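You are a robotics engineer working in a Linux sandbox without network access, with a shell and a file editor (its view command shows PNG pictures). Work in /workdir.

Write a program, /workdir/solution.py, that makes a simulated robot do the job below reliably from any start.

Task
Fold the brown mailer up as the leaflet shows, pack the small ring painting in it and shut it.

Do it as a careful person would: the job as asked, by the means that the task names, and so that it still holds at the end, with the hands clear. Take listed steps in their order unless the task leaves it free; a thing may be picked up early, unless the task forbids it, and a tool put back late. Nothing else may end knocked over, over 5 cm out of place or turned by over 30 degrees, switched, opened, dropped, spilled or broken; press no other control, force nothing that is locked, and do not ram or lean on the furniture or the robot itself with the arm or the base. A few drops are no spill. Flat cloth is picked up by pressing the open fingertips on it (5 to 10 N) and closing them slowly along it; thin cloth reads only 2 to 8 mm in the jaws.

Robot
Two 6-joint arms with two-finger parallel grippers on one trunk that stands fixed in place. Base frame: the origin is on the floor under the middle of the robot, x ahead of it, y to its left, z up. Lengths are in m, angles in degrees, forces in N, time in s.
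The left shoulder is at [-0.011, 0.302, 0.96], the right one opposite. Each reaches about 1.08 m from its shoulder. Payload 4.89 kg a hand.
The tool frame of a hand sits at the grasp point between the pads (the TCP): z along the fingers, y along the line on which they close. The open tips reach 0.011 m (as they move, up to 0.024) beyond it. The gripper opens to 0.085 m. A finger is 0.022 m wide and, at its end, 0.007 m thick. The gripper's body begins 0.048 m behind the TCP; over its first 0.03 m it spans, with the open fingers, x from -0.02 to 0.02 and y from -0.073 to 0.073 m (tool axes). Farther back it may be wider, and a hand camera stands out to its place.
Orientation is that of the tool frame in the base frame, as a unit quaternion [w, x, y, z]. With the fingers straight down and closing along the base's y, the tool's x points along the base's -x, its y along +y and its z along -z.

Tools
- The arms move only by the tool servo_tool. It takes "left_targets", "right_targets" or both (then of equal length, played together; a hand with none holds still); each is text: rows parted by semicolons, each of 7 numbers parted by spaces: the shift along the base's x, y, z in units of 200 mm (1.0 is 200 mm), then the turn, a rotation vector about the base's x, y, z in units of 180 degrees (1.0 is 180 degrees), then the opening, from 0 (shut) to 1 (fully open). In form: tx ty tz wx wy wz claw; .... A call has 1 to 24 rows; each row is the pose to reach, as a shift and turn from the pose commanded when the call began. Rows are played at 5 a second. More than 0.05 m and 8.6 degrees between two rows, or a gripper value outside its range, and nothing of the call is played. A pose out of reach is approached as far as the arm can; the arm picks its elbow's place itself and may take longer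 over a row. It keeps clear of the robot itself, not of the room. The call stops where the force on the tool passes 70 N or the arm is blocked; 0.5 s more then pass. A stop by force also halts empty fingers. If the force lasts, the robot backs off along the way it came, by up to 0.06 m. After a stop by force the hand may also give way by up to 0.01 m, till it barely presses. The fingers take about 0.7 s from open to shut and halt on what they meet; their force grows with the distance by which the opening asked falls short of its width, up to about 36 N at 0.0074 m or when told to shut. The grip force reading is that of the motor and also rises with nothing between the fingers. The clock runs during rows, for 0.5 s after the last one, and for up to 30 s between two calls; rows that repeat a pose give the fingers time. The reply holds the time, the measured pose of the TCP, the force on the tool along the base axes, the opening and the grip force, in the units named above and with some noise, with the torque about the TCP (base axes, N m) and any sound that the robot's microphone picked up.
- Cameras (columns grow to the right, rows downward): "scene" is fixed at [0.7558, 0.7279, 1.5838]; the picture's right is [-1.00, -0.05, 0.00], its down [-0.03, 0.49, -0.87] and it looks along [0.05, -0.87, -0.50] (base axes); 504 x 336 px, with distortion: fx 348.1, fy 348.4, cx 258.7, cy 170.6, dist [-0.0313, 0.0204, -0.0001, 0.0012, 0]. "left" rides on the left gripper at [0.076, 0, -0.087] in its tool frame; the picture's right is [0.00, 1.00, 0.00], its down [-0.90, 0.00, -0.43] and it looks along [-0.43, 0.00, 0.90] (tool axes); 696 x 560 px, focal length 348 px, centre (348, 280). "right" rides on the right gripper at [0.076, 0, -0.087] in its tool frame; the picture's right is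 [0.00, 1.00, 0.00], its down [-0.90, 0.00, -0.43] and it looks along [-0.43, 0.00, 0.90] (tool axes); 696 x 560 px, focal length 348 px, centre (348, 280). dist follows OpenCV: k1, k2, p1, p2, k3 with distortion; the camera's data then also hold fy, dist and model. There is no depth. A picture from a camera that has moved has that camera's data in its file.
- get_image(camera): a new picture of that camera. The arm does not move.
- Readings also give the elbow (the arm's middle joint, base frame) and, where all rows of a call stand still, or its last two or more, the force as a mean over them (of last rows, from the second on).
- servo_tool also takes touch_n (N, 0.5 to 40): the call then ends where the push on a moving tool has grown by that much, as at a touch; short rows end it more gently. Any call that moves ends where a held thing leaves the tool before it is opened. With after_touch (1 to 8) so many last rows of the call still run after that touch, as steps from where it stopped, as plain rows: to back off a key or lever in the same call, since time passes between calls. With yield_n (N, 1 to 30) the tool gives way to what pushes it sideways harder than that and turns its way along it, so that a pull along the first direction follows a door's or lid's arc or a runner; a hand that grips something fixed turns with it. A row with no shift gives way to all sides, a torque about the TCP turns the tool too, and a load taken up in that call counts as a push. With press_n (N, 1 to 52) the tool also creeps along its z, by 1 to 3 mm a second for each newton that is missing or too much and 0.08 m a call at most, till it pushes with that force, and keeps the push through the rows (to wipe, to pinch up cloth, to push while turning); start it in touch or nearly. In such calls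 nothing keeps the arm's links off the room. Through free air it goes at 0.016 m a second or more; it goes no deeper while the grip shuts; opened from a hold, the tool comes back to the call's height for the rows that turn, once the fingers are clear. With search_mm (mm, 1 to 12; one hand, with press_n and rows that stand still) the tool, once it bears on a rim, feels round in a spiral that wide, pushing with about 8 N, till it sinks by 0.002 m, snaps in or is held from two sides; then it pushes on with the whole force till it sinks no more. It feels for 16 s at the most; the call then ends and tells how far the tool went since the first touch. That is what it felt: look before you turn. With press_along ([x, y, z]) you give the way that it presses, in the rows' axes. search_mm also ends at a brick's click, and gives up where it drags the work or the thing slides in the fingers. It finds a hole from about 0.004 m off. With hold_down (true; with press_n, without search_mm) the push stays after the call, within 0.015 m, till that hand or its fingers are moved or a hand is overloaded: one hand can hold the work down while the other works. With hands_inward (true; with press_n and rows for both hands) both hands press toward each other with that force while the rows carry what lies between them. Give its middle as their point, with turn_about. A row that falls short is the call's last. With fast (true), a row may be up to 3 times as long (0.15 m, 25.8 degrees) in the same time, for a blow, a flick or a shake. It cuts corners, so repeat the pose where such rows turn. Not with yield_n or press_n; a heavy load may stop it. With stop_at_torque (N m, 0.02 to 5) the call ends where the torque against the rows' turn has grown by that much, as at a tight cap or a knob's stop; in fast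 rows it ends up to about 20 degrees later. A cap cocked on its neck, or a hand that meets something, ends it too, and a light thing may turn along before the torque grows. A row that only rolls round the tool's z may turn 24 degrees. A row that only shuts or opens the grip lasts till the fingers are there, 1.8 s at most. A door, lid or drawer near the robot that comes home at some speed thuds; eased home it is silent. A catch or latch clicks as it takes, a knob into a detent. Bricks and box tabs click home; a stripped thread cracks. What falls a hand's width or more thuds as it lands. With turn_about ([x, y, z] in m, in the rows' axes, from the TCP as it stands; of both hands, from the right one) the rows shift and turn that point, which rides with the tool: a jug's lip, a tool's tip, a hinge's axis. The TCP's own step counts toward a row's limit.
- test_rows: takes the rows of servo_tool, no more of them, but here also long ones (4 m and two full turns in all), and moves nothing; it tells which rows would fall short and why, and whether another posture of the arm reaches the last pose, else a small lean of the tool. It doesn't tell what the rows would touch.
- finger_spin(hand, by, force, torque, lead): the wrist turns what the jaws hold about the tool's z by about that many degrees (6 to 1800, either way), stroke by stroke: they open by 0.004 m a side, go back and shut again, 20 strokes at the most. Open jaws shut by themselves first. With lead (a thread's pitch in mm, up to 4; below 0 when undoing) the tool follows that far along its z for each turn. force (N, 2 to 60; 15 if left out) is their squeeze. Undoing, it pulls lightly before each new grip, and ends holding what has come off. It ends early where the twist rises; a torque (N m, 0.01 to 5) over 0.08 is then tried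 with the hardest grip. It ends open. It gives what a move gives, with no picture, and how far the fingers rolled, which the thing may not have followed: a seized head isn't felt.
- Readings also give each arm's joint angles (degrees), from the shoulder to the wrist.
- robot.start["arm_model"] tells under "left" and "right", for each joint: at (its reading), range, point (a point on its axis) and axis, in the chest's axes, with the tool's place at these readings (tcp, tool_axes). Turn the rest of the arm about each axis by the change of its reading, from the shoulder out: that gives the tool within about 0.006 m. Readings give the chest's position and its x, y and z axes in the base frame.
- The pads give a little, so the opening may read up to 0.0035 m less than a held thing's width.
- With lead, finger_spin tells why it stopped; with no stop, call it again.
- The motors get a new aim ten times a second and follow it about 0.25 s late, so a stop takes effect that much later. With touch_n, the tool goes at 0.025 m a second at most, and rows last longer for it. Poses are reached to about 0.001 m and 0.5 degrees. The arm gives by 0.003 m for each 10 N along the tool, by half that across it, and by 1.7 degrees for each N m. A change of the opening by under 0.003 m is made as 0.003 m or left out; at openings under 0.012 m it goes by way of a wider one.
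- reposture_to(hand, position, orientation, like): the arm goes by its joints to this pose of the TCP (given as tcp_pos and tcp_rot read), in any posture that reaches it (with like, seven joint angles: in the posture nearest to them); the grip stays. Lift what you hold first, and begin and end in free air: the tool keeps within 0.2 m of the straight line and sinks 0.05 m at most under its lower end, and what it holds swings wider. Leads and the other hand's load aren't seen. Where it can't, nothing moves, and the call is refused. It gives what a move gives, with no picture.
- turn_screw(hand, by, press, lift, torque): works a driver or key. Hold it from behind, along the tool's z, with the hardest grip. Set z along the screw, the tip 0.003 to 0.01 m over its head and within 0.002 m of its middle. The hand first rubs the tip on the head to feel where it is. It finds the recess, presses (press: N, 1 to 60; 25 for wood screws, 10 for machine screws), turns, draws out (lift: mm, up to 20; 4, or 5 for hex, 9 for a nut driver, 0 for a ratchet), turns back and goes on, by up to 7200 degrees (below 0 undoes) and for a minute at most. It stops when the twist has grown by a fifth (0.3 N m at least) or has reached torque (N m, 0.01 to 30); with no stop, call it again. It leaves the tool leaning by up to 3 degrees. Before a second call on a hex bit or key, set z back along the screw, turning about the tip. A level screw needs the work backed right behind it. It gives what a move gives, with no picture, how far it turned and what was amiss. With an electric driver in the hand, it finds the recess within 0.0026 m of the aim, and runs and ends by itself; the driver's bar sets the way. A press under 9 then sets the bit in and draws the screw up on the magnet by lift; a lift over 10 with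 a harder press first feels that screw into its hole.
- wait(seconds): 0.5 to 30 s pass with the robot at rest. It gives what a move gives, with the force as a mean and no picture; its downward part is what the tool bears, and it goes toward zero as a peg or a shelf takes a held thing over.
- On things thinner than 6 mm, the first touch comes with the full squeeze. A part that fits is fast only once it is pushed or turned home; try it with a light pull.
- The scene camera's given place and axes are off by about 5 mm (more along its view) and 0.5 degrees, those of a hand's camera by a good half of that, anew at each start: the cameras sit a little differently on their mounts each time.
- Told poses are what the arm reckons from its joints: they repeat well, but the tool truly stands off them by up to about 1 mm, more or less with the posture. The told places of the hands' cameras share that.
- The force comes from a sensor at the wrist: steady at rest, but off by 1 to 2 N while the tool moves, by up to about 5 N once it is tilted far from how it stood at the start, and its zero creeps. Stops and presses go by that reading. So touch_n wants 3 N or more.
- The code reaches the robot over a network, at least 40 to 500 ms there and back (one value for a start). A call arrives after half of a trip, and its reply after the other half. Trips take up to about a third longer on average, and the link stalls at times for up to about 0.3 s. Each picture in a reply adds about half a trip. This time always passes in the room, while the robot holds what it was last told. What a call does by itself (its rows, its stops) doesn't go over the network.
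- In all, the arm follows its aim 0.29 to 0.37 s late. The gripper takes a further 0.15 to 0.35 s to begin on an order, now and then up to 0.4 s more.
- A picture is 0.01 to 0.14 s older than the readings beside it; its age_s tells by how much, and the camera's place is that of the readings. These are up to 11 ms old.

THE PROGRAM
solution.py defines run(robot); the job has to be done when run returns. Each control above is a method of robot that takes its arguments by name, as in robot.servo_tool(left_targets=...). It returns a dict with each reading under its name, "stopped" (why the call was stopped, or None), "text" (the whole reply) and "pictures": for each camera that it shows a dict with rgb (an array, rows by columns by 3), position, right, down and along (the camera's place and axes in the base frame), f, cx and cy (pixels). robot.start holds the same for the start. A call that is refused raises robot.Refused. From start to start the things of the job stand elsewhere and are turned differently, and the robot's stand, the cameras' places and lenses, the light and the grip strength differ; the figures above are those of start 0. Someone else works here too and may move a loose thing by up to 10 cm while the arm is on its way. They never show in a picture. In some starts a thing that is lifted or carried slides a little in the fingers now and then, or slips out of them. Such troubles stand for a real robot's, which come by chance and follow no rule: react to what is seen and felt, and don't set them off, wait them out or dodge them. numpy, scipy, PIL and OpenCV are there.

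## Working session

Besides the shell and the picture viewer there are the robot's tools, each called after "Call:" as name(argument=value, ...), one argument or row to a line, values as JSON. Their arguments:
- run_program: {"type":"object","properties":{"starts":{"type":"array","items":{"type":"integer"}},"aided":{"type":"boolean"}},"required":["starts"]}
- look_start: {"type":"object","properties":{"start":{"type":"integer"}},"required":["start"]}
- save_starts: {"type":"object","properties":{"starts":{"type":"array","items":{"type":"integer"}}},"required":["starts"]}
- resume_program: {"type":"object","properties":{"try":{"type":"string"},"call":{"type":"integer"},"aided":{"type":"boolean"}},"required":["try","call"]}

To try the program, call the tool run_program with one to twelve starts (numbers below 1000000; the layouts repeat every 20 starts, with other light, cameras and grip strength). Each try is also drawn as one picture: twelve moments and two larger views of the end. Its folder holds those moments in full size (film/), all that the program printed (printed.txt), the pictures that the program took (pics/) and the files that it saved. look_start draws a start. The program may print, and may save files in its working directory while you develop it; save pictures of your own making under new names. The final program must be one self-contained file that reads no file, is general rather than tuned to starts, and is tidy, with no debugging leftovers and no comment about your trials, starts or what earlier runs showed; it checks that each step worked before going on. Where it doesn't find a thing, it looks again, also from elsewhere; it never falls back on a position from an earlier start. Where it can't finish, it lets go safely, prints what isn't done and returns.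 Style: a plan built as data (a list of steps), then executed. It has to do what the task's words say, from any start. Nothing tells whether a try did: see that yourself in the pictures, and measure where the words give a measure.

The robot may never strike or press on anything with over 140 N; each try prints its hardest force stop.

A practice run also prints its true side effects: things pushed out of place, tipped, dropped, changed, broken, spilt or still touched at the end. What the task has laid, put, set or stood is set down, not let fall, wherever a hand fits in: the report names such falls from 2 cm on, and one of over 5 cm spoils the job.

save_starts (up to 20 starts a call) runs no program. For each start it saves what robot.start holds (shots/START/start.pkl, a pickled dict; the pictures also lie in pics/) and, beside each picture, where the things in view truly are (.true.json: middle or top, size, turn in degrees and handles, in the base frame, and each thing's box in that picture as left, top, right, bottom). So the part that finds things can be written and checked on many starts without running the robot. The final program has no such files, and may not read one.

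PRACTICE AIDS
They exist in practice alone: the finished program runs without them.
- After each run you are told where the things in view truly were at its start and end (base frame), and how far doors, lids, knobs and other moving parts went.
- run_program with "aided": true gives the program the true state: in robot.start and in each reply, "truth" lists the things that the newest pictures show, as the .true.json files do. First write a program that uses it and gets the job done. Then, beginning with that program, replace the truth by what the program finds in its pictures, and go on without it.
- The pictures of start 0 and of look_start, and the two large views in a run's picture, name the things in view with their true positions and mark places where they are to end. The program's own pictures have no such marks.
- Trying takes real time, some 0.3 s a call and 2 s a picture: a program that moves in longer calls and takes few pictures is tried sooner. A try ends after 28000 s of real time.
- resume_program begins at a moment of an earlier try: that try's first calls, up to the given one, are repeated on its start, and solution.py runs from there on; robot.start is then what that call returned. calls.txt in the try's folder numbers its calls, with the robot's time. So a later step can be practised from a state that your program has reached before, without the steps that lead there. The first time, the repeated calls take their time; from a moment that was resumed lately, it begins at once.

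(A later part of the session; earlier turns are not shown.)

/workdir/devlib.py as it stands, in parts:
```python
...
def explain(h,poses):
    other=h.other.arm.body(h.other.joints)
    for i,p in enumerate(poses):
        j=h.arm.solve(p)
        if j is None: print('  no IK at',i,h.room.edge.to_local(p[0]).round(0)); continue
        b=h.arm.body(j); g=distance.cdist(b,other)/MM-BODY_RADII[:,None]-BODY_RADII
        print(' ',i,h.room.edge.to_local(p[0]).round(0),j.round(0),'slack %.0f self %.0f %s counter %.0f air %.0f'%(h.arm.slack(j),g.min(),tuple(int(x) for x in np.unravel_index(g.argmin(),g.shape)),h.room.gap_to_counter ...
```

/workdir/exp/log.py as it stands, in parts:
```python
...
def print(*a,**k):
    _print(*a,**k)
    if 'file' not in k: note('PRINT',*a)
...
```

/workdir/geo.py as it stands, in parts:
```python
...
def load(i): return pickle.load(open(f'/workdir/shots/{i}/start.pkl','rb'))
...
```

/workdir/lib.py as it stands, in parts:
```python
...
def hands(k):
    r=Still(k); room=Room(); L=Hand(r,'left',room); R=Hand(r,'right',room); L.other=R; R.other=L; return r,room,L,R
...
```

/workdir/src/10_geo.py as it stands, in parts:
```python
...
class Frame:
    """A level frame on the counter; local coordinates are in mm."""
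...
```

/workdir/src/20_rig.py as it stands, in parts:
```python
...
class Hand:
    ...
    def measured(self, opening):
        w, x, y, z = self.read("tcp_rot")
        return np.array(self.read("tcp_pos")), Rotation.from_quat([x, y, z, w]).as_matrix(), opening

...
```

Call:
run_program(
  starts=[2,15],
  aided=true,
)

```text
start 2: the program ran to its end; ended at 470 s after 213 calls; force stops 0; side effects: none; picture: runs/062_start2/film.png
truly, at the start (base frame, m): brown mailer middle [0.745, -0.301, 0.913], turned -132.0 degrees; small ring painting middle [0.99, -0.064, 0.967], turned -8.0 degrees; brown mailer inside top [0.748, -0.304, 0.914], turned -132.0 degrees; brown mailer right front ear middle [0.602, -0.329, 0.913], turned to -0.0 degrees (shut 90.0, open 0.0); brown mailer right inner wall middle [0.625, -0.434, 0.913], turned to 0.0 degrees (shut 90.0, open 0.0); brown mailer right wall top middle [0.645, -0.412, 0.913], turned to -0.0 degrees (shut 90.0, open 0.0); brown mailer right outer wall middle [0.665, -0.39, 0.913], turned to -0.0 degrees (shut 90.0, open 0.0)
truly, at the end (base frame, m): brown mailer middle [0.706, -0.206, 0.912], turned -45.0 degrees; small ring painting middle [0.99, -0.064, 0.967], turned -8.0 degrees; brown mailer inside top [0.709, -0.203, 0.914], turned -45.0 degrees; brown mailer left inner wall middle [0.592, -0.092, 0.964], turned to 1.1 degrees (shut 90.0, open 0.0); brown mailer left wall top middle [0.608, -0.108, 0.946], turned to 1.0 degrees (shut 90.0, open 0.0); brown mailer left outer wall middle [0.625, -0.125, 0.928], turned to 36.1 degrees (shut 90.0, open 0.0); brown mailer left front ear middle [0.61, -0.168, 0.943], turned to 79.1 degrees (shut 90.0, open 0.0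); brown mailer left back ear middle [0.671, -0.107, 0.945], turned to 77.7 degrees (shut 90.0, open 0.0); brown mailer tuck flap middle [0.799, -0.113, 1.095], turned to 0.0 degrees (shut 90.0, open 0.0); brown mailer left lid wing middle [0.707, -0.062, 1.02], turned to 0.0 degrees (shut 90.0, open 0.0); brown mailer lid middle [0.778, -0.134, 1.018], turned to -1.2 degrees (shut 90.0, open 0.0); brown mailer front wall middle [0.659, -0.254, 0.938], turned to 77.0 degrees (shut 90.0, open 0.0); brown mailer back wall middle [0.756, -0.156, 0.938], turned to 69.8 degrees (shut 90.0, open 0.0); brown mailer right lid wing middle [0.85, -0.205, 1.02], turned to 0.0 degrees (shut 90.0, open 0.0); brown mailer right back ear middle [0.806, -0.242, 0.945], turned to 78.0 degrees (shut 90.0, open 0.0); brown mailer right front ear middle [0.745, -0.303, 0.943], turned to 77.4 degrees (shut 90.0, open 0.0)
truly, parts that move: brown mailer right front ear turns from 90 (shut) to 0 (open) degrees: -0 at the start, -3.2 to 140.3 on the way, 77.4 at the end; brown mailer right inner wall turns from 90 (shut) to 0 (open) degrees: 0 at the start, -0.9 to 2.9 on the way, 1.1 at the end; brown mailer right wall top turns from 90 (shut) to 0 (open) degrees: -0 at the start, -1.3 to 3.7 on the way, 1 at the end; brown mailer right outer wall turns from 90 (shut) to 0 (open) degrees: -0 at the start, -4.1 to 55.6 on the way, 26.6 at the end; brown mailer back wall turns from 90 (shut) to 0 (open) degrees: -0.1 at the start, -0.1 to 138.9 on the way, 69.8 at the end; brown mailer right back ear turns from 90 (shut) to 0 (open) degrees: -0 at the start, -3.9 to 141.7 on the way, 78 at the end; brown mailer right lid wing turns from 90 (shut) to 0 (open) degrees: 0 at the start, 0 to 0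 on the way, 0 at the end; brown mailer lid turns from 90 (shut) to 0 (open) degrees: 0 at the start, -2.6 to 0.1 on the way, -1.2 at the end
fold the front wall up: the left hand was stopped (left hand out of reach, approached as far as the arm can: row 19 (row 19: the arm would meet the robot's body; short by 0.007 m and 1.0 degrees))
roll the first side wall over and lock it: not folded: [('outer', -1), ('top', -1), ('inner', -1), 'front', 'back']
roll the first side wall over and lock it: not folded: [('outer', -1), ('top', -1), ('inner', -1), 'back']
roll the first side wall over and lock it: the left hand's fingers did not find what they were to hold
Not done: roll the first side wall over and lock it; roll the other side wall over and lock it; stand the painting in the box; lay the painting flat; fold one wing of the lid in; fold the other wing in; fold the flap; shut the lid

start 15: the program ran to its end; ended at 429 s after 188 calls; force stops 0; side effects: none; picture: runs/062_start15/film.png
truly, at the start (base frame, m): brown mailer middle [0.702, -0.347, 0.913], turned 145.0 degrees; small ring painting middle [0.953, -0.108, 0.967], turned 22.0 degrees; brown mailer inside top [0.699, -0.35, 0.914], turned 145.0 degrees; brown mailer right lid wing middle [0.517, -0.432, 0.913], turned to -0.0 degrees (shut 90.0, open 0.0); brown mailer right back ear middle [0.556, -0.35, 0.913], turned to -0.0 degrees (shut 90.0, open 0.0); brown mailer right inner wall middle [0.555, -0.243, 0.913], turned to 0.0 degrees (shut 90.0, open 0.0); brown mailer right front ear middle [0.656, -0.208, 0.913], turned to -0.0 degrees (shut 90.0, open 0.0); brown mailer tuck flap middle [0.554, -0.557, 0.913], turned to 0.0 degrees (shut 90.0, open 0.0);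 brown mailer right wall top middle [0.579, -0.26, 0.913], turned to -0.0 degrees (shut 90.0, open 0.0); brown mailer lid middle [0.601, -0.489, 0.913], turned to 0.0 degrees (shut 90.0, open 0.0); brown mailer right outer wall middle [0.604, -0.277, 0.913], turned to -0.1 degrees (shut 90.0, open 0.0); brown mailer back wall middle [0.651, -0.419, 0.913], turned to -0.1 degrees (shut 90.0, open 0.0)
truly, at the end (base frame, m): brown mailer middle [0.676, -0.248, 0.912], turned -40.0 degrees; small ring painting middle [0.953, -0.108, 0.967], turned 22.0 degrees; brown mailer inside top [0.679, -0.245, 0.914], turned -40.0 degrees; brown mailer left inner wall middle [0.54, -0.134, 0.927], turned to 0.8 degrees (shut 90.0, open 0.0); brown mailer left lid wing middle [0.659, -0.111, 1.023], turned to 0.1 degrees (shut 90.0, open 0.0); brown mailer left wall top middle [0.562, -0.153, 0.922], turned to 0.6 degrees (shut 90.0, open 0.0); brown mailer left outer wall middle [0.584, -0.172, 0.917], turned to 9.3 degrees (shut 90.0, open 0.0); brown mailer left back ear middle [0.63, -0.154, 0.944], turned to 76.9 degrees (shut 90.0, open 0.0); brown mailer left front ear middle [0.576, -0.219, 0.943], turned to 77.7 degrees (shut 90.0, open 0.0); brown mailer tuck flap middle [0.751, -0.158, 1.1], turned to 0.0 degrees (shut 90.0, open 0.0); brown mailer lid middle [0.736, -0.177, 1.021], turned to -1.2 degrees (shut 90.0, open 0.0); brown mailer front wall middle [0.633, -0.3, 0.938], turned to 77.3 degrees (shut 90.0, open 0.0); brown mailer back wall middle [0.72, -0.196, 0.938], turned to 74.3 degrees (shut 90.0, open 0.0); brown mailer right lid wing middle [0.814, -0.241, 1.023], turned to -0.0 degrees (shut 90.0, open 0.0); brown mailer right back ear middle [0.778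, -0.277, 0.944], turned to 76.9 degrees (shut 90.0, open 0.0); brown mailer right front ear middle [0.724, -0.341, 0.943], turned to 77.2 degrees (shut 90.0, open 0.0)
truly, parts that move: brown mailer right lid wing turns from 90 (shut) to 0 (open) degrees: -0 at the start, -0 to -0 on the way, -0 at the end; brown mailer right back ear turns from 90 (shut) to 0 (open) degrees: -0 at the start, -3.5 to 140.1 on the way, 76.9 at the end; brown mailer right inner wall turns from 90 (shut) to 0 (open) degrees: 0 at the start, -0.9 to 2.6 on the way, 1 at the end; brown mailer right front ear turns from 90 (shut) to 0 (open) degrees: -0 at the start, -3.3 to 140 on the way, 77.2 at the end; brown mailer tuck flap turns from 90 (shut) to 0 (open) degrees: 0 at the start, 0 to 0 on the way, 0 at the end; brown mailer right wall top turns from 90 (shut) to 0 (open) degrees: -0 at the start, -1.2 to 3.3 on the way, 1.1 at the end; brown mailer lid turns from 90 (shut) to 0 (open) degrees: 0 at the start, -3.5 to 0.2 on the way, -1.2 at the end; brown mailer right outer wall turns from 90 (shut) to 0 (open) degrees: -0.1 at the start, -3.9 to 56.6 on the way, 27.1 at the end
roll the first side wall over and lock it: the right hand did not come to bear on the ears
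roll the first side wall over and lock it: not folded: [('outer', -1), ('top', -1), ('inner', -1), 'front', 'back']
roll the first side wall over and lock it: not folded: [('outer', -1), ('top', -1), ('inner', -1), 'back']
Not done: roll the first side wall over and lock it; roll the other side wall over and lock it; stand the painting in the box; lay the painting flat; fold one wing of the lid in; fold the other wing in; fold the flap; shut the lid
```

```bash
cd /workdir; cut -c1-230 runs/062_start2/log.txt | sed -n 1,175p
```

```text
STEP 0 find the mailer and the painting calls 0
  1 t4 r view_of/travel/move [ 57.4  54.6 310.3] w85.1 [ 0.4  0.1 -0.1]  
 pic 0 right survey  [[0.99, -0.064, 0.967], -8.0, 90]
  3 t8 r view_of/travel/move [197.5  -8.6 310.8] w85.1 [-0.1  0.2 -0.4]  
 pic 1 right survey  [[0.99, -0.064, 0.967], -8.0, 90]
  5 t11 r view_of/travel/move [-164.7  -38.9  292.9] w85.1 [ 0.  -0.8  0. ]  
 pic 2 right survey  [[0.99, -0.064, 0.967], -8.0, 90]
  7 t15 r view_of/travel/move [-42.   19.5 310.9] w85.1 [ 0.   0.  -0.9]  
 pic 3 right survey  [[0.99, -0.064, 0.967], -8.0, 90]
STEP 1 draw the blank to the counter's edge calls 8
  9 t19 r press_floor/travel/move [  0.6  29.9 150. ] w0.0 [0.1 0.1 0.3]  
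 pic 4 right confirm  
  11 t21 r drag_blank/press_floor/move [ 0.  30.2 75.4] w0.0 [0.2 0.3 0.3]  
  12 t24 r press_floor/approach/touch [ 0.3 30.1 13.9] w0.0 [ 0.4 -0.  -0.2]  
  13 t26 r drag_blank/press_floor/touch [ 0.5 29.7  4. ] w0.0 [0.5 0.5 1. ] {'stopped in row 1 (right hand)': "the force on the tool changed by as much as was asked; the commanded pose now lies on the row's line, as far along as t
  14 t28 r drag_blank/press_floor/press [ 0.5 29.7  3.6] w0.0 [ 2.9 -1.9 14.9]  
  15 t33 r drag_blank/press [  -7.2 -133.6    3.8] w0.0 [ 1.5  8.  15. ]  
  16 t34 r drag_blank/rise/move [  -6.8 -137.7   14.9] w0.0 [ 0.4  0.5 -0.6]  
  17 t36 r drag_blank/move [-0.4 14.7 83.9] w0.0 [ 0.6 -0.  -0.9]  
  18 t38 r view_of/travel/move [ -2.1  -2.5 312.8] w85.1 [ 0.5 -0.1 -0.5]  
 pic 5 right look  ([0.662, -0.214, 0.913], -132.0, 0) 
STEP 2 fold the front wall up calls 19
  20 t44 l take_hold/travel/move [ 105.1 -155.6    6.4] w32.6 [ 0.2 -1.2 -0.1]  
PRINT fold the front wall up: the left hand was stopped (left hand out of reach, approached as far as the arm can: row 19 (row 19: the arm would meet the robot's body; short by 0.007 m and 1.0 degrees))
  21 t46 l withdraw/grip [ 107.4 -157.4    6.7] w53.3 [-0.  -1.3 -0.4]  
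  22 t47 l withdraw [ 112.1 -161.8    6.8] w53.3 [ 0.  -0.9 -0.4]  
  23 t48 r withdraw/grip [ -0.3 -34.9 312.7] w85.1 [ 0.5  0.1 -0.1]  
  24 t50 r withdraw [ -0.8 -34.7 392.4] w85.1 [ 0.4 -0.  -0.4]  
  25 t51 r view_of/travel/move [ -3.4  -3.  312. ] w84.7 [0.3 0.1 0.2]  
 pic 6 right look  ([0.662, -0.214, 0.913], -132.0, 0) 
  27 t54 l take_hold/travel/move [ 108.5 -152.4    2.2] w32.6 [-0.1 -0.9 -0.3]  
 pic 7 left confirm  
  29 t59 l take_hold/approach/touch [ 45.2 -88.5   2.4] w32.6 [ 0.1 -1.4 -0.1]  
  30 t61 l stroke/take_hold/grip [ 44.7 -87.9   2.4] w3.0 [ 0.3 -1.2 -0.4]  
  31 t64 l bring/stroke/move [-100.6  -65.7    2.6] w3.0 [ 2.3 -2.2 -1. ]  
  32 t66 l stroke/let_go/grip [ 45.3 -88.7   2.5] w30.0 [ 2.8  0.8 -0.7]  
  33 t67 l stroke/let_go/move [ 108.4 -151.9    1.9] w30.0 [ 2.4  1.1 -0.3]  
  34 t68 r view_of/travel/move [ 50.3  28.2 312.1] w85.1 [0.1 0.1 0. ]  
 pic 8 right look  ([0.696, -0.195, 0.913], 162.0, 0) 
  36 t71 l take_hold/travel/move [ 202.8 -109.1    2.6] w32.9 [ 2.5 -0.  -0.3]  
 pic 9 left confirm  
  38 t76 l take_hold/approach/touch [117.  -85.5   2.5] w32.9 [ 1.9  0.3 -0.6]  
  39 t78 l stroke/take_hold/grip [116.2 -85.4   2.4] w3.0 [ 2.   0.4 -0.6]  
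  40 t80 l bring/stroke/move [  50.9 -121.     2.4] w3.0 [ 2.8  1.1 -0.6]  
  41 t82 l stroke/let_go/grip [116.  -85.3   2.4] w30.0 [ 2.   2.1 -0.6]  
  42 t83 l stroke/let_go/move [ 203.  -108.9    1.8] w30.0 [ 1.3  1.9 -0.4]  
  43 t84 r view_of/travel/move [ 57.   53.7 311.8] w85.1 [-0.5  0.2 -0.1]  
 pic 10 right look  ([0.708, -0.207, 0.913], 135.0, 0) 
  45 t90 l take_hold/travel/move [ 183.2 -118.1    2.1] w35.9 [ 2.1  2.4 -0.3]  
  46 t93 l take_hold/travel/move [ 177.5 -120.5    2.6] w35.9 [ 1.2  2.6 -0.4]  
 pic 11 left confirm  
  48 t97 l take_hold/approach/touch [117.  -85.3   2.3] w35.9 [ 1.8  2.4 -0.2]  
  49 t99 l fold_wall/take_hold/grip [116.  -84.8   2.3] w3.0 [ 1.8  2.4 -0.2]  
  50 t104 l fold_wall/move [117.  -42.5  18.7] w4.4 [ 4.  -0.4  4.4]  
  51 t107 l fold_wall/move [117.  -42.2  18.6] w4.1 [ 4.  -0.2  3.9]  
  52 t110 l fold_wall/move [115.7 -63.1  25.6] w3.0 [ 1.3  1.3 -0.7]  
  53 t112 l fold_wall/grip [116.  -63.   25.6] w24.8 [ 1.3  1.3 -0.7]  
  54 t114 l fold_wall/move [217.3 -65.3  55.7] w24.8 [ 1.1  1.1 -0.7]  
  55 t115 r view_of/travel/move [ 57.1  53.2 312. ] w85.1 [ 0.   0.3 -0.6]  
 pic 12 right look front 79, R outer -2 ([0.71, -0.207, 0.913], 136.0, 0) 
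STEP 3 fold the back wall up calls 56
  57 t120 l take_hold/travel/move [177.6 120.3   2.4] w35.9 [ 1.1  0.6 -0.1]  
 pic 13 left confirm  
  59 t124 l take_hold/approach/touch [116.8  85.4   2.5] w35.9 [ 1.1  1.  -0.7]  
  60 t126 l fold_wall/take_hold/grip [115.9  84.9   2.4] w3.0 [ 1.4  1.  -0.6]  
  61 t131 l fold_wall/move [117.3  42.4  18.2] w4.4 [4.4 3.3 5.2]  
  62 t134 l fold_wall/move [117.3  42.3  18.1] w4.1 [4.5 3.  4.6]  
  63 t137 l fold_wall/move [115.9  62.7  25.6] w3.0 [ 0.8  0.9 -0.1]  
  64 t139 l fold_wall/grip [116.1  62.7  25.7] w24.8 [ 1.2  1.2 -0.5]  
  65 t141 l fold_wall/move [217.9  65.5  56. ] w24.8 [ 1.2  1.5 -0.6]  
  66 t142 r view_of/travel/move [ 56.4  55.4 316.2] w85.1 [-0.3  0.2 -0.4]  
 pic 14 right look back 77, front 79, R outer -2 ([0.71, -0.209, 0.912], 136.0, 0) 
STEP 4 fold the first two ears in calls 67
  68 t148 r press_floor/travel/move [-18.    3.1 181.9] w0.0 [-1.   1.1  0.2]  
  69 t150 r press_floor/travel/move [-37.3 -10.9 149.8] w0.0 [-1.   1.1 -0.2]  
 pic 15 right confirm  
  71 t152 r hold_floor/press_floor/move [-38.2 -11.   74.8] w0.0 [-1.5  1.4  0.3]  
  72 t155 r press_floor/approach/touch [-38.3 -10.7  13.9] w0.0 [-1.5  1.4  0.6]  
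  73 t157 r hold_floor/press_floor/touch [-38.2 -10.9   6. ] w0.0 [-1.8  1.3  0.9] {'stopped in row 1 (right hand)': "the force on the tool changed by as much as was asked; the commanded pose now lies on the row's line, as far alo
  74 t159 r hold_floor/press_floor/press [-38.2 -10.9   5.5] w0.0 [ 0.5  3.6 16.8]  
  75 t164 l fold_ears/travel/move [107.5  23.3  13.4] w0.0 [ 2.   1.2 -0.9]  
  76 t169 l fold_ears/travel/move [62.9 27.3 12.6] w0.0 [ 1.4  0.4 -0.4]  
  77 t170 l fold_ears/move [187.9  27.4  12.7] w0.0 [ 0.9  0.7 -0.8]  
  78 t176 l fold_ears/travel/move [ 62.5 -27.7  12.8] w0.0 [ 1.6  1.2 -0.9]  
  79 t178 l fold_ears/travel/move [ 62.5 -27.7  12.8] w0.0 [ 1.4  1.3 -0.9]  
  80 t179 l fold_ears/move [187.5 -28.   12.9] w0.0 [ 0.8  0.9 -0.9]  
  81 t181 l fold_ears/move [237.6 -27.9  12.8] w0.0 [ 0.7  1.3 -0.5]  
  82 t182 r leave_floor/rise/move [-38.6 -11.   11.8] w0.0 [-1.5  1.6 -0.7]  
  83 t183 r fold_ears/leave_floor/move [-37.8 -11.  141.9] w0.0 [-1.1  1.6 -0.3]  
  84 t189 r view_of/travel/move [ 36.   17.1 312.1] w85.1 [-1.1  0.7 -1. ]  
  85 t191 r view_of/travel/move [ 57.7  25.2 355.6] w85.1 [-0.8  0.2 -0.7]  
 pic 16 right look back 73, front 76, R back ear 79, R front ear 78, R outer -2 ([0.71, -0.209, 0.912], 136.0, 0) 
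STEP 5 fold the other two ears in calls 86
  87 t194 r take_hold/travel/move [  0.9 -88.3 109.3] w32.6 [-0.9  0.4 -0.7]  
 pic 17 right confirm  
  89 t199 r take_hold/approach/touch [  0.4 -66.6  22. ] w32.6 [-1.3 -0.1 -0.4]  
  90 t201 r stroke/take_hold/grip [  0.4 -66.4  21.2] w3.0 [-1.  -0.  -0.3]  
  91 t206 r bring/stroke/move [36.  58.6 21.5] w3.0 [ 0.1  0.1 -0.4]  
  92 t208 r bring/stroke/move [ 6.1 66.6 21.6] w3.0 [ 0.4  0.6 -0.1]  
  93 t210 r stroke/let_go/grip [ -0.7 -66.9  22.1] w30.0 [-0.4 -0.9 -0.1]  
  94 t212 r stroke/let_go/move [ -1.1 -88.9 109.6] w30.0 [-0.3 -1.6  0.1]  
  95 t217 r view_of/travel/move [-46.7   2.6 304.9] w85.1 [ 0.1 -0.6 -0.5]  
  96 t219 r view_of/travel/move [-59.7  27.9 355. ] w85.1 [ 0.8 -0.4 -0.4]  
 pic 18 right look back 68, front 76, R back ear 78, R front ear 78 ([0.706, -0.205, 0.912], -45.0, 0) 
  98 t225 r press_floor/travel/move [ 17.4  -2.4 190.2] w0.0 [ 0.9 -1.7 -0.2]  
  99 t227 r press_floor/travel/move [ 37.5  -9.9 149.3] w0.0 [ 1.3 -2.   0.1]  
 pic 19 right confirm  
  101 t229 r hold_floor/press_floor/move [ 37.2 -10.5  74.4] w0.0 [ 1.3 -1.4  0.2]  
  102 t232 r press_floor/approach/touch [ 37.1 -10.6  13.3] w0.0 [ 1.3 -1.4 -0.3]  
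  103 t234 r hold_floor/press_floor/touch [ 37.1 -10.6   6.4] w0.0 [ 1.8 -1.6  1.5] {'stopped in row 1 (right hand)': "the force on the tool changed by as much as was asked; the commanded pose now lies on the row's line, as far al
  104 t236 r hold_floor/press_floor/press [ 37.1 -10.6   5.9] w0.0 [-1.3 -4.9 16.9]  
  105 t241 l fold_ears/travel/move [-194.7   85.7   77.4] w0.0 [-1.3 -0.4 -0.5]  
  106 t247 l fold_ears/travel/move [-62.2  27.7  13.2] w0.0 [-1.7 -1.1 -0.1]  
  107 t249 l fold_ears/travel/move [-62.2  27.6  13. ] w0.0 [-1.7 -1.2  0.2]  
  108 t250 l fold_ears/move [-186.9   27.8   12.5] w0.0 [-1.  -1.  -0.3]  
  109 t256 l fold_ears/travel/move [-62.8 -27.6  13.3] w0.0 [-1.8 -0.  -0.4]  
  110 t258 l fold_ears/travel/move [-62.8 -27.6  13.3] w0.0 [-1.6  0.2 -0.1]  
  111 t259 l fold_ears/move [-187.5  -27.8   12.5] w0.0 [-0.6 -0.8 -0.5]  
  112 t260 l fold_ears/move [-237.4  -27.3   12.9] w0.0 [-0.8 -0.8 -0.5]  
  113 t262 r leave_floor/rise/move [ 37.4 -10.3  11.7] w0.0 [ 1.4 -1.6 -0.4]  
  114 t263 r fold_ears/leave_floor/move [ 37.9 -10.1 141.6] w0.0 [ 1.6 -1.7 -0.5]  
  115 t268 r view_of/travel/move [-37.   22.8 310.9] w85.1 [ 0.6 -1.1 -0.6]  
  116 t271 r view_of/travel/move [-58.4  32.  354.2] w85.1 [ 0.7 -1.  -0.3]  
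 pic 20 right look back 71, front 75, L back ear 78, L front ear 79, R back ear 78, R front ear 78 ([0.706, -0.205, 0.912], -45.0, 0) 
STEP 6 roll the first side wall over and lock it calls 117
  118 t274 l take_hold/travel/move [-248.1   -7.2    1.5] w31.8 [-1.6 -1.6 -0.1]  
 pic 21 left confirm  
  120 t278 l take_hold/approach/touch [-188.2   -7.6    2.5] w31.8 [-1.8 -1.1  0. ]  
  121 t280 l keep_ears/take_hold/grip [-187.4   -7.8    2.5] w3.0 [-1.8 -1.5 -0.4]  
  122 t286 r keep_ears/travel/move [ 59.7   7.1 173.2] w78.4 [ 0.6 -0.9 -0.1]  
  123 t288 r keep_ears/travel/move [91.8  0.1 67.2] w78.4 [ 0.8 -1.1  0.2]  
  124 t290 r roll_side/keep_ears/move [92.4 -0.1 56.9] w78.8 [ 0.4 -1.2  2.9]  
  125 t291 r roll_side/keep_ears/move [84.5  0.7 54.3] w67.3 [ 1.8 -1.5  4.2]  
  126 t293 r roll_side/keep_ears/move [74.2  0.  52.5] w61.1 [ 0.9 -1.1  3.8]  
  127 t295 r roll_side/keep_ears/move [74.7 -0.3 48.2] w62.5 [ 1.  -2.4  7.7]  
  128 t297 l keep_ears/let_go/grip [-188.4   -8.     2.7] w31.8 [-1.8 -1.4 -0.4]  
  129 t298 l keep_ears/let_go/move [-233.7   -8.1    2.7] w31.8 [-1.3 -2.1 -0.4]  
  130 t304 l roll_side/travel/move [-83.7  -8.5  57.5] w44.8 [-1.3 -1.2 -0.7]  
  131 t306 l roll_side/travel/move [-72.1  -8.4  38.3] w44.8 [-0.1 -0.1  0.9]  
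  132 t308 l roll_side/move [-72.3  -8.3  17. ] w44.8 [0.4 0.1 0.9]  
  133 t309 r roll_side/move [74.7 -0.1 47.5] w59.6 [ 1.4 -1.4  0.2]  
  134 t313 l roll_side/move [-92.1  -7.9   9.9] w4.4 [ 0.2 -0.2  1. ]  
  135 t315 l roll_side/grip [-92.1  -7.9  10.6] w30.3 [ 0.2 -0.2  1. ]  
  136 t317 l roll_side/move [-86.8  -7.7  66.4] w0.0 [-0.3 -0.2  0.9]  
  137 t319 l roll_side/touch [-87.   -7.9  50.1] w0.0 [0.1 0.1 1. ]  
  138 t321 l roll_side/press [-86.6  -8.1  21.7] w0.0 [ 0.4 -0.   0.9]  
  139 t322 l roll_side/rise/move [-87.   -7.8  52. ] w0.0 [ 0.4 -0.4  0.5]  
  140 t324 l roll_side/move [-229.9   -7.6   99.4] w0.0 [-0.4 -0.4  0.1]  
  141 t326 r roll_side/move [75.5 -0.2 66.1] w80.7 [ 0.9 -0.9 -0.4]  
  142 t327 r leave_floor/rise/move [75.5 -0.3 80.8] w80.7 [ 0.9 -1.1 -0.7]  
  143 t329 r roll_side/leave_floor/move [ 75.2  -1.  211. ] w80.7 [ 0.4 -1.  -0.5]  
  144 t334 r view_of/travel/move [-28.8  22.9 324.9] w85.1 [ 0.6 -0.8 -1. ]  
  145 t336 r view_of/travel/move [-57.5  29.4 355.5] w85.1 [ 0.6 -0.9 -0.5]  
 pic 22 right look back 74, front 75, L back ear 78, L front ear 79, R back ear 75, R front ear 77 ([0.702, -0.206, 0.912], -40.0, 0) 
PRINT roll the first side wall over and lock it: not folded: [('outer', -1), ('top', -1), ('inner', -1), 'front', 'back']
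  147 t339 l withdraw/grip [-226.8   18.3   98.9] w20.0 [-0.2 -0.2 -0.1]  
  148 t340 l withdraw [-254.3   20.5  173.8] w20.0 [ 0.2 -0.2  0.1]  
  149 t342 r withdraw/grip [-52.   38.6 355.5] w85.1 [ 0.4 -0.7 -0.5]  
  150 t343 r withdraw [-52.   38.4 381.2] w85.1 [ 0.4 -0.6 -0.3]  
  151 t344 r view_of/travel/move [-56.8  32.4 354.8] w85.1 [ 0.8 -0.5 -0.4]  
 pic 23 right look back 74, front 75, L back ear 78, L front ear 79, R back ear 75, R front ear 77 ([0.702, -0.206, 0.912], -40.0, 0) 
  153 t348 r take_hold/travel/move [ -0.3 -90.5 109. ] w31.4 [ 0.1 -0.9  0.3]  
 pic 24 right confirm  
  155 t353 r take_hold/approach/touch [ -0.4 -67.7  21.8] w31.4 [-0.1 -1.4 -0.3]  
  156 t355 r stroke/take_hold/grip [ -0.3 -67.5  21.1] w3.0 [-0.4 -1.   0. ]  
  157 t356 r bring/stroke/move [ -3.  -62.9  20.9] w3.0 [ 0.2 -1.5 -0.1]  
  158 t358 r stroke/let_go/grip [ -0.3 -66.9  21.6] w30.0 [ 0.4 -1.4 -0.1]  
  159 t360 r stroke/let_go/move [ -0.2 -90.5 108.3] w30.0 [ 0.1 -0.8 -0.6]  
  160 t363 r view_of/travel/move [-57.6  27.5 355.7] w85.1 [ 0.6 -1.  -0.4]  
 pic 25 right look back 74, front 75, L back ear 78, L front ear 79, R back ear 75, R front ear 77 ([0.707, -0.206, 0.912], -45.0, 0) 
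  162 t366 l take_hold/travel/move [-248.4   -8.3    1.8] w31.8 [-1.8 -1.3 -0.2]  
 pic 26 left confirm  
  164 t370 l take_hold/approach/touch [-188.1   -8.9    2. ] w31.8 [-1.5 -1.3 -0.3]  
  165 t372 l keep_ears/take_hold/grip [-187.3   -8.9    2. ] w3.0 [-1.7 -1.7 -0.1]  
  166 t378 r keep_ears/travel/move [ 60.2   5.7 173.6] w78.4 [ 0.4 -1.1 -0.2]  
```

View /workdir/runs/062_start2/film.png

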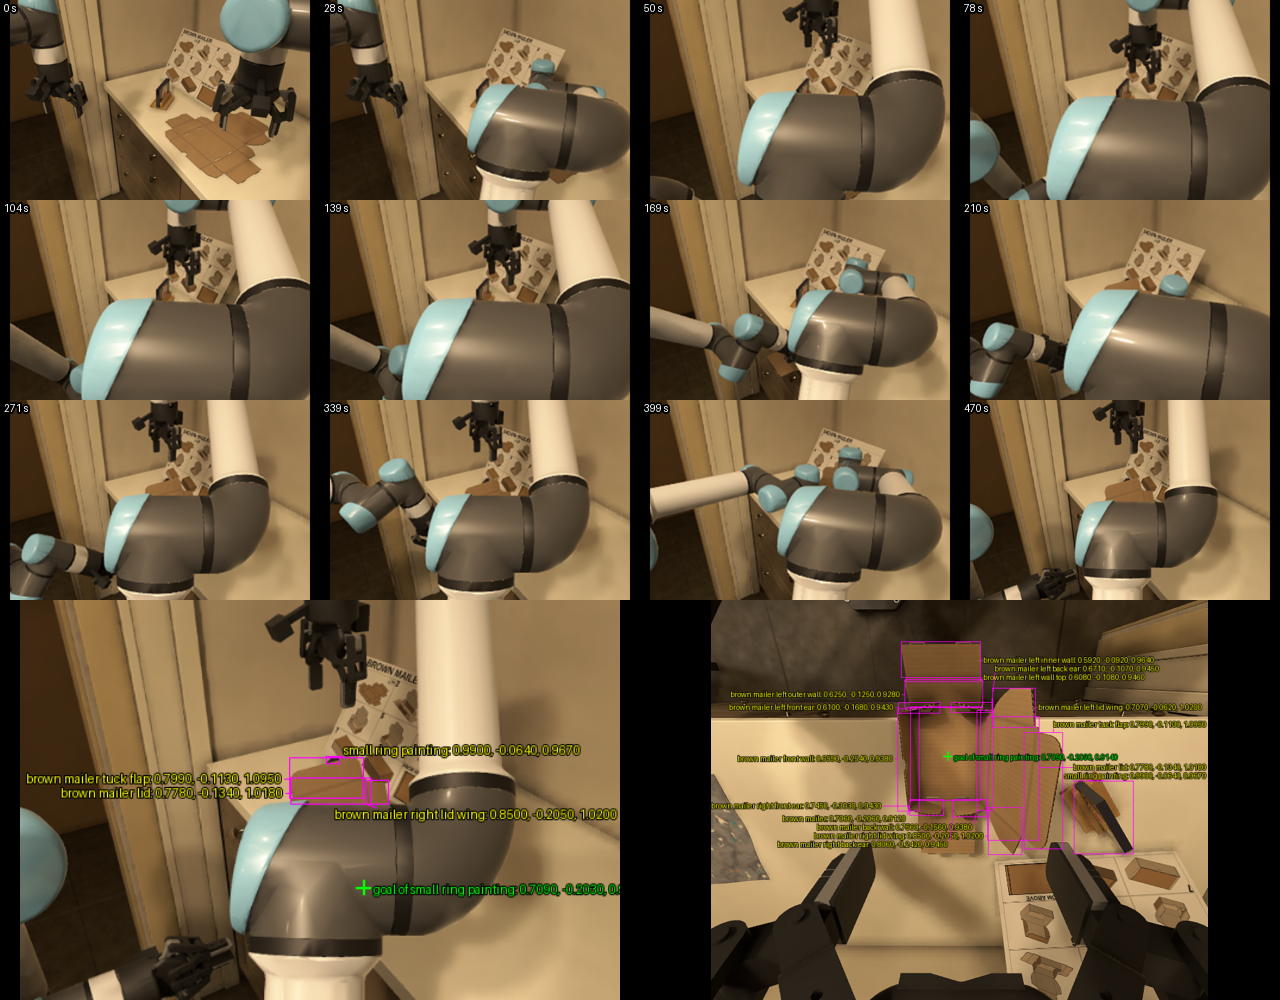

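```bash
cd /workdir && grep -l "def keep" exp/*.py; sed -n '/^def roll/,/^def [a-z_]*(/p' exp/common.py | head -60; grep -n "roll" exp/e2*.py exp/e1[5-9].py | head -20
```

```text
exp/common.py
exp/e20.py
exp/e21.py
exp/far.py
exp/log.py
def roll_side(w,box,side):
    L=w.L; S=lambda *a,**k: side_pose(box,side,*a,**k)
    def arc(a,r=40,pitch=None):
        pitch=-8+8*min(a,60)/60; n=np.array([sind(a),-cosd(a)]); f=np.array([-cosd(pitch),-sind(pitch)]); b=np.array([-sind(pitch),cosd(pitch)])
        c=np.array([93.2,1.5])+r*np.array([cosd(a),sind(a)])+n*(1.5+7*abs(n@b))
        return S(c[0],c[1],pitch,0)
    P=[arc(a) for a in np.linspace(0,90,10)]
    roll=[S(95,38,0,o) for o in (15,30,45)]+[S(95,38,p,45) for p in np.linspace(0,90,13)[1:]]
    L.travel(S(225,25,0,0),then=P+roll,after=[S(225,-15,0,0),S(215,-30,-5,0),S(135,-25,-8,0)]); say(L,'under',box)
    L.move(*P); say(L,'outer',box)
    L.move(*roll[:9]); say(L,'half',box)
    L.move(*roll[9:12]); say(L,'3/4',box)
    L.move(*roll[12:]); say(L,'vertical',box); seebox(w,'left')
    L.move(S(95,16,90,45),shift=0.008); say(L,'down',box); seebox(w,'left')
    L.play([S(95,16,90,o) for o in (40,35,30,25)]); say(L,'closing',box); seebox(w,'left')
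    L.play([S(95,16,90,o) for o in (21,17,13)]); say(L,'closing',box)
    L.play([S(95,16,90,o) for o in (9,9,9)]); say(L,'closed',box); seebox(w,'left')
    L.grip(30); say(L,'opened',box); L.rise(70); seebox(w,'left')
def hold_any(w,box,spot,leans,cams,force=22,high=200):
def roll_only(w,box,side):
    L=w.L; S=lambda *a,**k: side_pose(box,side,*a,**k)
    def arc(a,r=40,pitch=None):
        pitch=-8+8*min(a,60)/60; n=np.array([sind(a),-cosd(a)]); b=np.array([-sind(pitch),cosd(pitch)])
        c=np.array([93.2,1.5])+r*np.array([cosd(a),sind(a)])+n*(1.5+7*abs(n@b))
        return S(c[0],c[1],pitch,0)
    P=[arc(a) for a in np.linspace(0,90,10)]
    roll=[S(95,38,0,o) for o in (15,30,45)]+[S(95,38,p,45) for p in np.linspace(0,90,13)[1:]]
    L.travel(S(225,25,0,0),then=P+roll,after=[S(220,-12,0,0),S(200,-20,-2,0),S(170,-27,-5,0),S(135,-25,-8,0)]); say(L,'under',box)
    L.move(*P); say(L,'outer',box)
    L.move(*roll); say(L,'vertical',box)
    L.move(S(95,17,90,45),shift=0.008); say(L,'down',box)
def look_pose(target,azimuth,tilt,dist,opening=85):
exp/e22.py:7:    roll_side(w,box,side)
exp/e15.py:19:    roll_side(w,box,side)
```

```bash
cd /workdir && cat > pv.py <<'EOF'
import sys,pickle,cv2,numpy as np
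run=sys.argv[1]; ims=[]
for n in sys.argv[2:]:
    e=pickle.load(open(f'/workdir/runs/{run}/p{int(n):03d}.pkl','rb')); rgb=e['pic']['rgb']
    im=np.clip(rgb[...,::-1]*min(2.2,200/np.percentile(rgb,95)),0,255).astype(np.uint8).copy(); cv2.putText(im,f"{n} {e['hand']} {e['tag']}",(5,25),0,0.8,(0,255,255),2); ims.append(im)
cols=min(3,len(ims)); sc=1 if len(ims)<3 else 0.62
ims=[cv2.resize(a,None,fx=sc,fy=sc,interpolation=cv2.INTER_AREA) for a in ims]
while len(ims)%cols: ims.append(ims[0]*0)
cv2.imwrite('/workdir/v/p.png',np.vstack([np.hstack(ims[i:i+cols]) for i in range(0,len(ims),cols)]))
EOF
./py pv.py 062_start2 20 21 22 27 28 29; sed -n '176,230p' runs/062_start2/log.txt | grep -v "withdraw\|view_of" | cut -c1-170
```

```text
  167 t380 r keep_ears/travel/move [91.9 -0.1 66.1] w78.4 [ 0.7 -0.7 -0.1]  
  168 t382 r roll_side/keep_ears/move [92.3  0.  56.5] w78.8 [ 0.8 -0.9  3.3]  
  169 t383 r roll_side/keep_ears/move [84.3 -0.3 53.9] w67.7 [ 2.3 -0.9  5.4]  
  170 t384 r roll_side/keep_ears/move [75.6 -0.2 51.7] w57.7 [ 2.1 -1.4  4.2]  
  171 t386 r roll_side/keep_ears/move [75.  -0.3 48.4] w59.9 [ 0.8 -2.   9.1]  
  172 t388 l keep_ears/let_go/grip [-188.2   -9.     2.1] w31.8 [-1.7 -1.6 -0.2]  
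  173 t389 l keep_ears/let_go/move [-233.6   -8.7    2.6] w31.8 [-1.3 -1.2 -0.5]  
  174 t395 l roll_side/travel/move [-83.6  -8.3  56.9] w44.8 [-1.6 -1.3 -0.5]  
  175 t397 l roll_side/travel/move [-73.3  -8.5  39.6] w44.4 [-3.4  0.3  1.6]  
  176 t399 l roll_side/move [-72.5  -8.5  16.9] w44.8 [-0.8  0.4  0.8]  
  177 t400 r roll_side/move [75.1 -0.3 48.2] w60.7 [ 0.8 -0.9 -0.5]  
  178 t404 l roll_side/move [-92.3  -8.5  10.1] w4.4 [ 0.1 -0.4  0.8]  
  179 t406 l roll_side/grip [-92.3  -8.5  10.7] w30.3 [ 0.1 -0.4  0.8]  
  180 t408 l roll_side/move [-86.7  -8.5  66.1] w0.0 [-0.2 -0.2  0.8]  
  181 t410 l roll_side/touch [-86.8  -8.6  50. ] w0.0 [ 0.4 -0.   0.8]  
  182 t412 l roll_side/press [-86.5  -8.7  22.3] w0.0 [0.1 0.  0.9]  
  183 t414 l roll_side/rise/move [-86.5  -8.6  52.2] w0.0 [-0.1 -0.4  0.6]  
  184 t415 l roll_side/move [-230.6   -8.6  100.8] w0.0 [-0.2  0.1  0.1]  
  185 t417 r roll_side/move [75.1 -0.8 65.9] w80.7 [ 0.4 -1.1 -0.5]  
  186 t418 r leave_floor/rise/move [75.1 -0.7 81.6] w80.7 [ 0.6 -0.8 -0.5]  
  187 t420 r roll_side/leave_floor/move [ 75.4  -0.8 211.4] w80.7 [ 0.4 -1.1 -0.7]  
 pic 27 right look back 72, front 77, L back ear 78, L front ear 79, L outer 36, R back ear 78, R front ear 77 ([0.802, -0.293, 0.912], -41.0, 0) 
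PRINT roll the first side wall over and lock it: not folded: [('outer', -1), ('top', -1), ('inner', -1), 'back']
 pic 28 right look back 72, front 77, L back ear 78, L front ear 79, L outer 36, R back ear 78, R front ear 77 ([0.802, -0.293, 0.912], -41.0, 0) 
  197 t439 r take_hold/travel/move [ -0.6 -87.4 109.9] w31.8 [-0.4 -1.1 -0.1]  
 pic 29 right confirm  
  199 t444 r take_hold/approach/touch [ -0.1 -67.3  22.3] w31.8 [ 0.1 -1.1  0. ]  
  200 t446 r stroke/take_hold/grip [ -0.3 -67.   21.7] w3.0 [-0.2 -1.   0.2]  
  201 t448 r bring/stroke/move [-133.7  -64.1   21.6] w3.0 [ 0.6 -1.2  0.3]  
  202 t450 r stroke/let_go/grip [ -0.4 -66.8  22.3] w30.0 [ 0.4 -1.   0.2]  
  203 t452 r stroke/let_go/move [ -0.4 -88.1 109.6] w30.0 [-0.6 -0.9 -0.4]  
 pic 30 right look back 70, front 77, L back ear 78, L front ear 79, L outer 36, R back ear 78, R front ear 77 ([0.706, -0.206, 0.912], -45.0, 0) 
  206 t458 l take_hold/travel/move [-248.5   -7.1    2.1] w31.8 [-2.3 -2.  -0.1]  
 pic 31 left confirm  
  208 t462 l take_hold/approach/touch [-188.1   -7.8    0.9] w31.8 [-2.3 -1.3  0.3]  
  209 t464 l keep_ears/take_hold/grip [-187.5   -7.7    1.9] w0.0 [-2.1 -1.6  0.1]  
PRINT roll the first side wall over and lock it: the left hand's fingers did not find what they were to hold
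PRINT Not done: roll the first side wall over and lock it; roll the other side wall over and lock it; stand the painting in the box; lay the painting flat; fold one wing 
```

View /workdir/v/p.png

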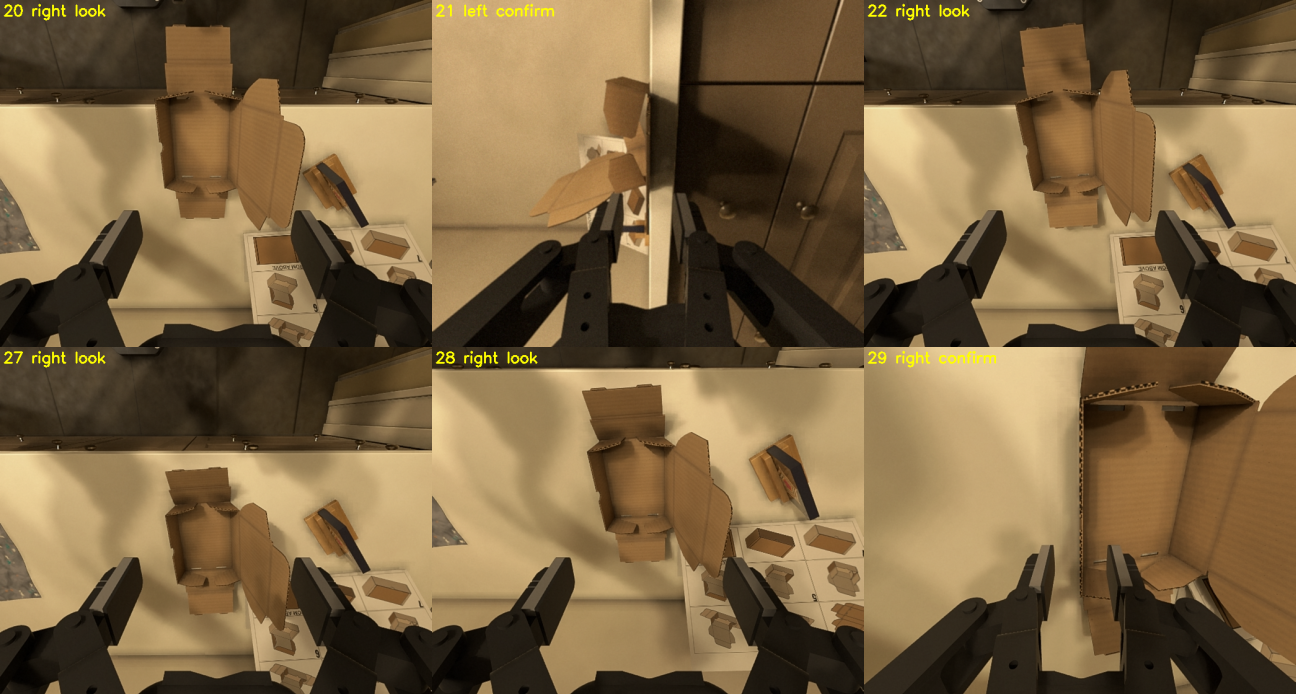

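```bash
cd /workdir && grep "keep_ears/move" runs/062_start15/log.txt | cut -c1-120; grep -n "def keep" -A14 exp/common.py | cut -c1-200; grep -h "keep" runs/0[34]*/printed.txt | tail -12 | cut -c1-200; cat > exp/k3.py <<'EOF'
from lib import *
r,room,L,R=hands(2)
for n in (6,7):
    e=pickle.load(open(f'/workdir/runs/062_start2/p{n:03d}.pkl','rb')); L.reply,R.reply=e['L'],e['R']; room.edge=Frame(*e['state']['edge'][1:])
    print(L.joints,R.joints); explain(L,[L.measured(30)])
EOF
./py exp/k3.py
```

```text
  109 t262 r roll_side/keep_ears/move [92.5  0.6 57.1] w78.8 [-1.1 -0.4  3.1]  
  110 t264 r roll_side/keep_ears/move [84.9  0.3 55.2] w68.4 [ 0.4 -0.   4.3]  
  111 t265 r roll_side/keep_ears/move [74.4  0.4 52.3] w59.6 [ 0.8 -0.2  4.2]  
  112 t268 r roll_side/keep_ears/move [73.9  0.3 45.7] w61.4 [-0.6 -0.2  3.3]  
  126 t300 r roll_side/keep_ears/move [92.1  0.  55.3] w78.8 [-1.  -0.2  3.5]  
  127 t301 r roll_side/keep_ears/move [84.8 -0.6 53.1] w67.3 [ 0.5 -0.5  3.9]  
  128 t303 r roll_side/keep_ears/move [75.4 -0.7 51.5] w60.3 [ 0.5 -0.8  4.5]  
  129 t304 r roll_side/keep_ears/move [75.3 -0.7 49. ] w62.5 [ 0.8 -2.4 11.6]  
  161 t373 r roll_side/keep_ears/move [92.2  0.1 56.9] w78.4 [-0.7  1.   2.8]  
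  162 t375 r roll_side/keep_ears/move [85.  -0.4 55. ] w69.2 [0.8 0.2 5.7]  
  163 t376 r roll_side/keep_ears/move [74.3  0.1 52.5] w59.6 [ 0.8 -0.3  5.3]  
  164 t378 r roll_side/keep_ears/move [74.5  1.3 48.5] w63.6 [-0.3 -0.8  7. ]  
110:def keep_pose(box,side,u,z,opening,lean=10):
111-    ax=tool_axes(-side*box.u*sind(lean)-UP*cosd(lean),side*box.u)
112-    return tip_pose(box.at(side*u,0,z),ax,opening)
113-def left_hold_pose(box,side,z,u=62,lean=30):
114-    return tip_pose(box.at(side*u,0,z),tool_axes(-side*box.u*sind(lean)-UP*cosd(lean),-box.v),0)
115-def resync(h): h.pose=h.measured(h.pose[2])
116-def wall_pinch_pose(box,z,opening,cam=-1,u=0):
117-    return tip_pose(box.at(u,-62.5,z),tool_axes(-UP,cam*box.u),0)[:2]+(opening,)
118-def close_side(w,box,side):
119-    L=w.L; S=lambda *a,**k: side_pose(box,side,*a,**k)
120-    L.play([S(95,z,90,o) for o,z in ((37,15),(30,11),(24,9),(19,9),(14,9.5),(9,10)) for _ in (0,1)]+[S(95,10,90,5)]*3); say(L,'closed',box)
121-    L.grip(30); say(L,'opened',box); L.move(S(105,70,90,30)); L.move(S(87,66,90,0),settle=3)
122-    L.touch(S(87,50,90,0),5); say(L,'touch',box); L.play([L.pose]*6,press_n=22); say(L,'press',box)
123-    L.rise(40)
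124-def roll_only(w,box,side):
[ 64.8  65.2  78.5 231.1 157.2 -86.9] [ 7.2 20.8 51.4 72.  90.1 52. ]
  0 [ 160. -126.    7.] [ 65.  65.  79. 231. 157. -87.] slack 13 self 103 (20, 3) counter 145 air 13
[ 64.5  67.1  75.5 232.3 157.5 -89.7] [ 7.2 20.8 51.4 72.  90.1 52. ]
  0 [ 158. -119.    2.] [ 64.  67.  76. 232. 157. -90.] slack 13 self 110 (20, 3) counter 137 air 13
```

```bash
cd /workdir && grep -l "keep_pose" exp/*.py; ls -t exp | head -50 | tr '\n' ' '; echo; grep -l "52.5" runs/*/solution.py exp/*.py | tr '\n' ' '
```

```text
exp/common.py
exp/e20.py
exp/e21.py
exp/far.py
exp/p1.py
k3.py aid.py log.py k2.py k1.py v6.py v7.py v5.py s1.py p1.py v4.py v3.py v2.py v1.py e38.py t9.py e37.py common.py e36.py t8.py t7.py e35.py e34.py t6.py e33.py t5.py t4.py e32.py t3.py e31.py e30.py e29.py e28.py e27.py t2.py e26.py e24.py e25.py e23.py e22.py e21.py e20.py far.py t1.py e19.py e18.py e17.py e16.py e15.py e14.py 
runs/033_start2/solution.py runs/035_start2/solution.py runs/060_start0/solution.py runs/060_start1/solution.py runs/060_start2/solution.py runs/060_start3/solution.py runs/060_start4/solution.py runs/060_start5/solution.py runs/060_start6/solution.py runs/060_start7/solution.py runs/060_start8/solution.py runs/060_start9/solution.py runs/061_start10/solution.py runs/061_start11/solution.py runs/061_start12/solution.py runs/061_start13/solution.py runs/061_start14/solution.py runs/061_start15/solution.py runs/061_start16/solution.py runs/061_start17/solution.py runs/061_start18/solution.py runs/061_start19/solution.py runs/062_start15/solution.py runs/062_start2/solution.py exp/e24.py 
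```

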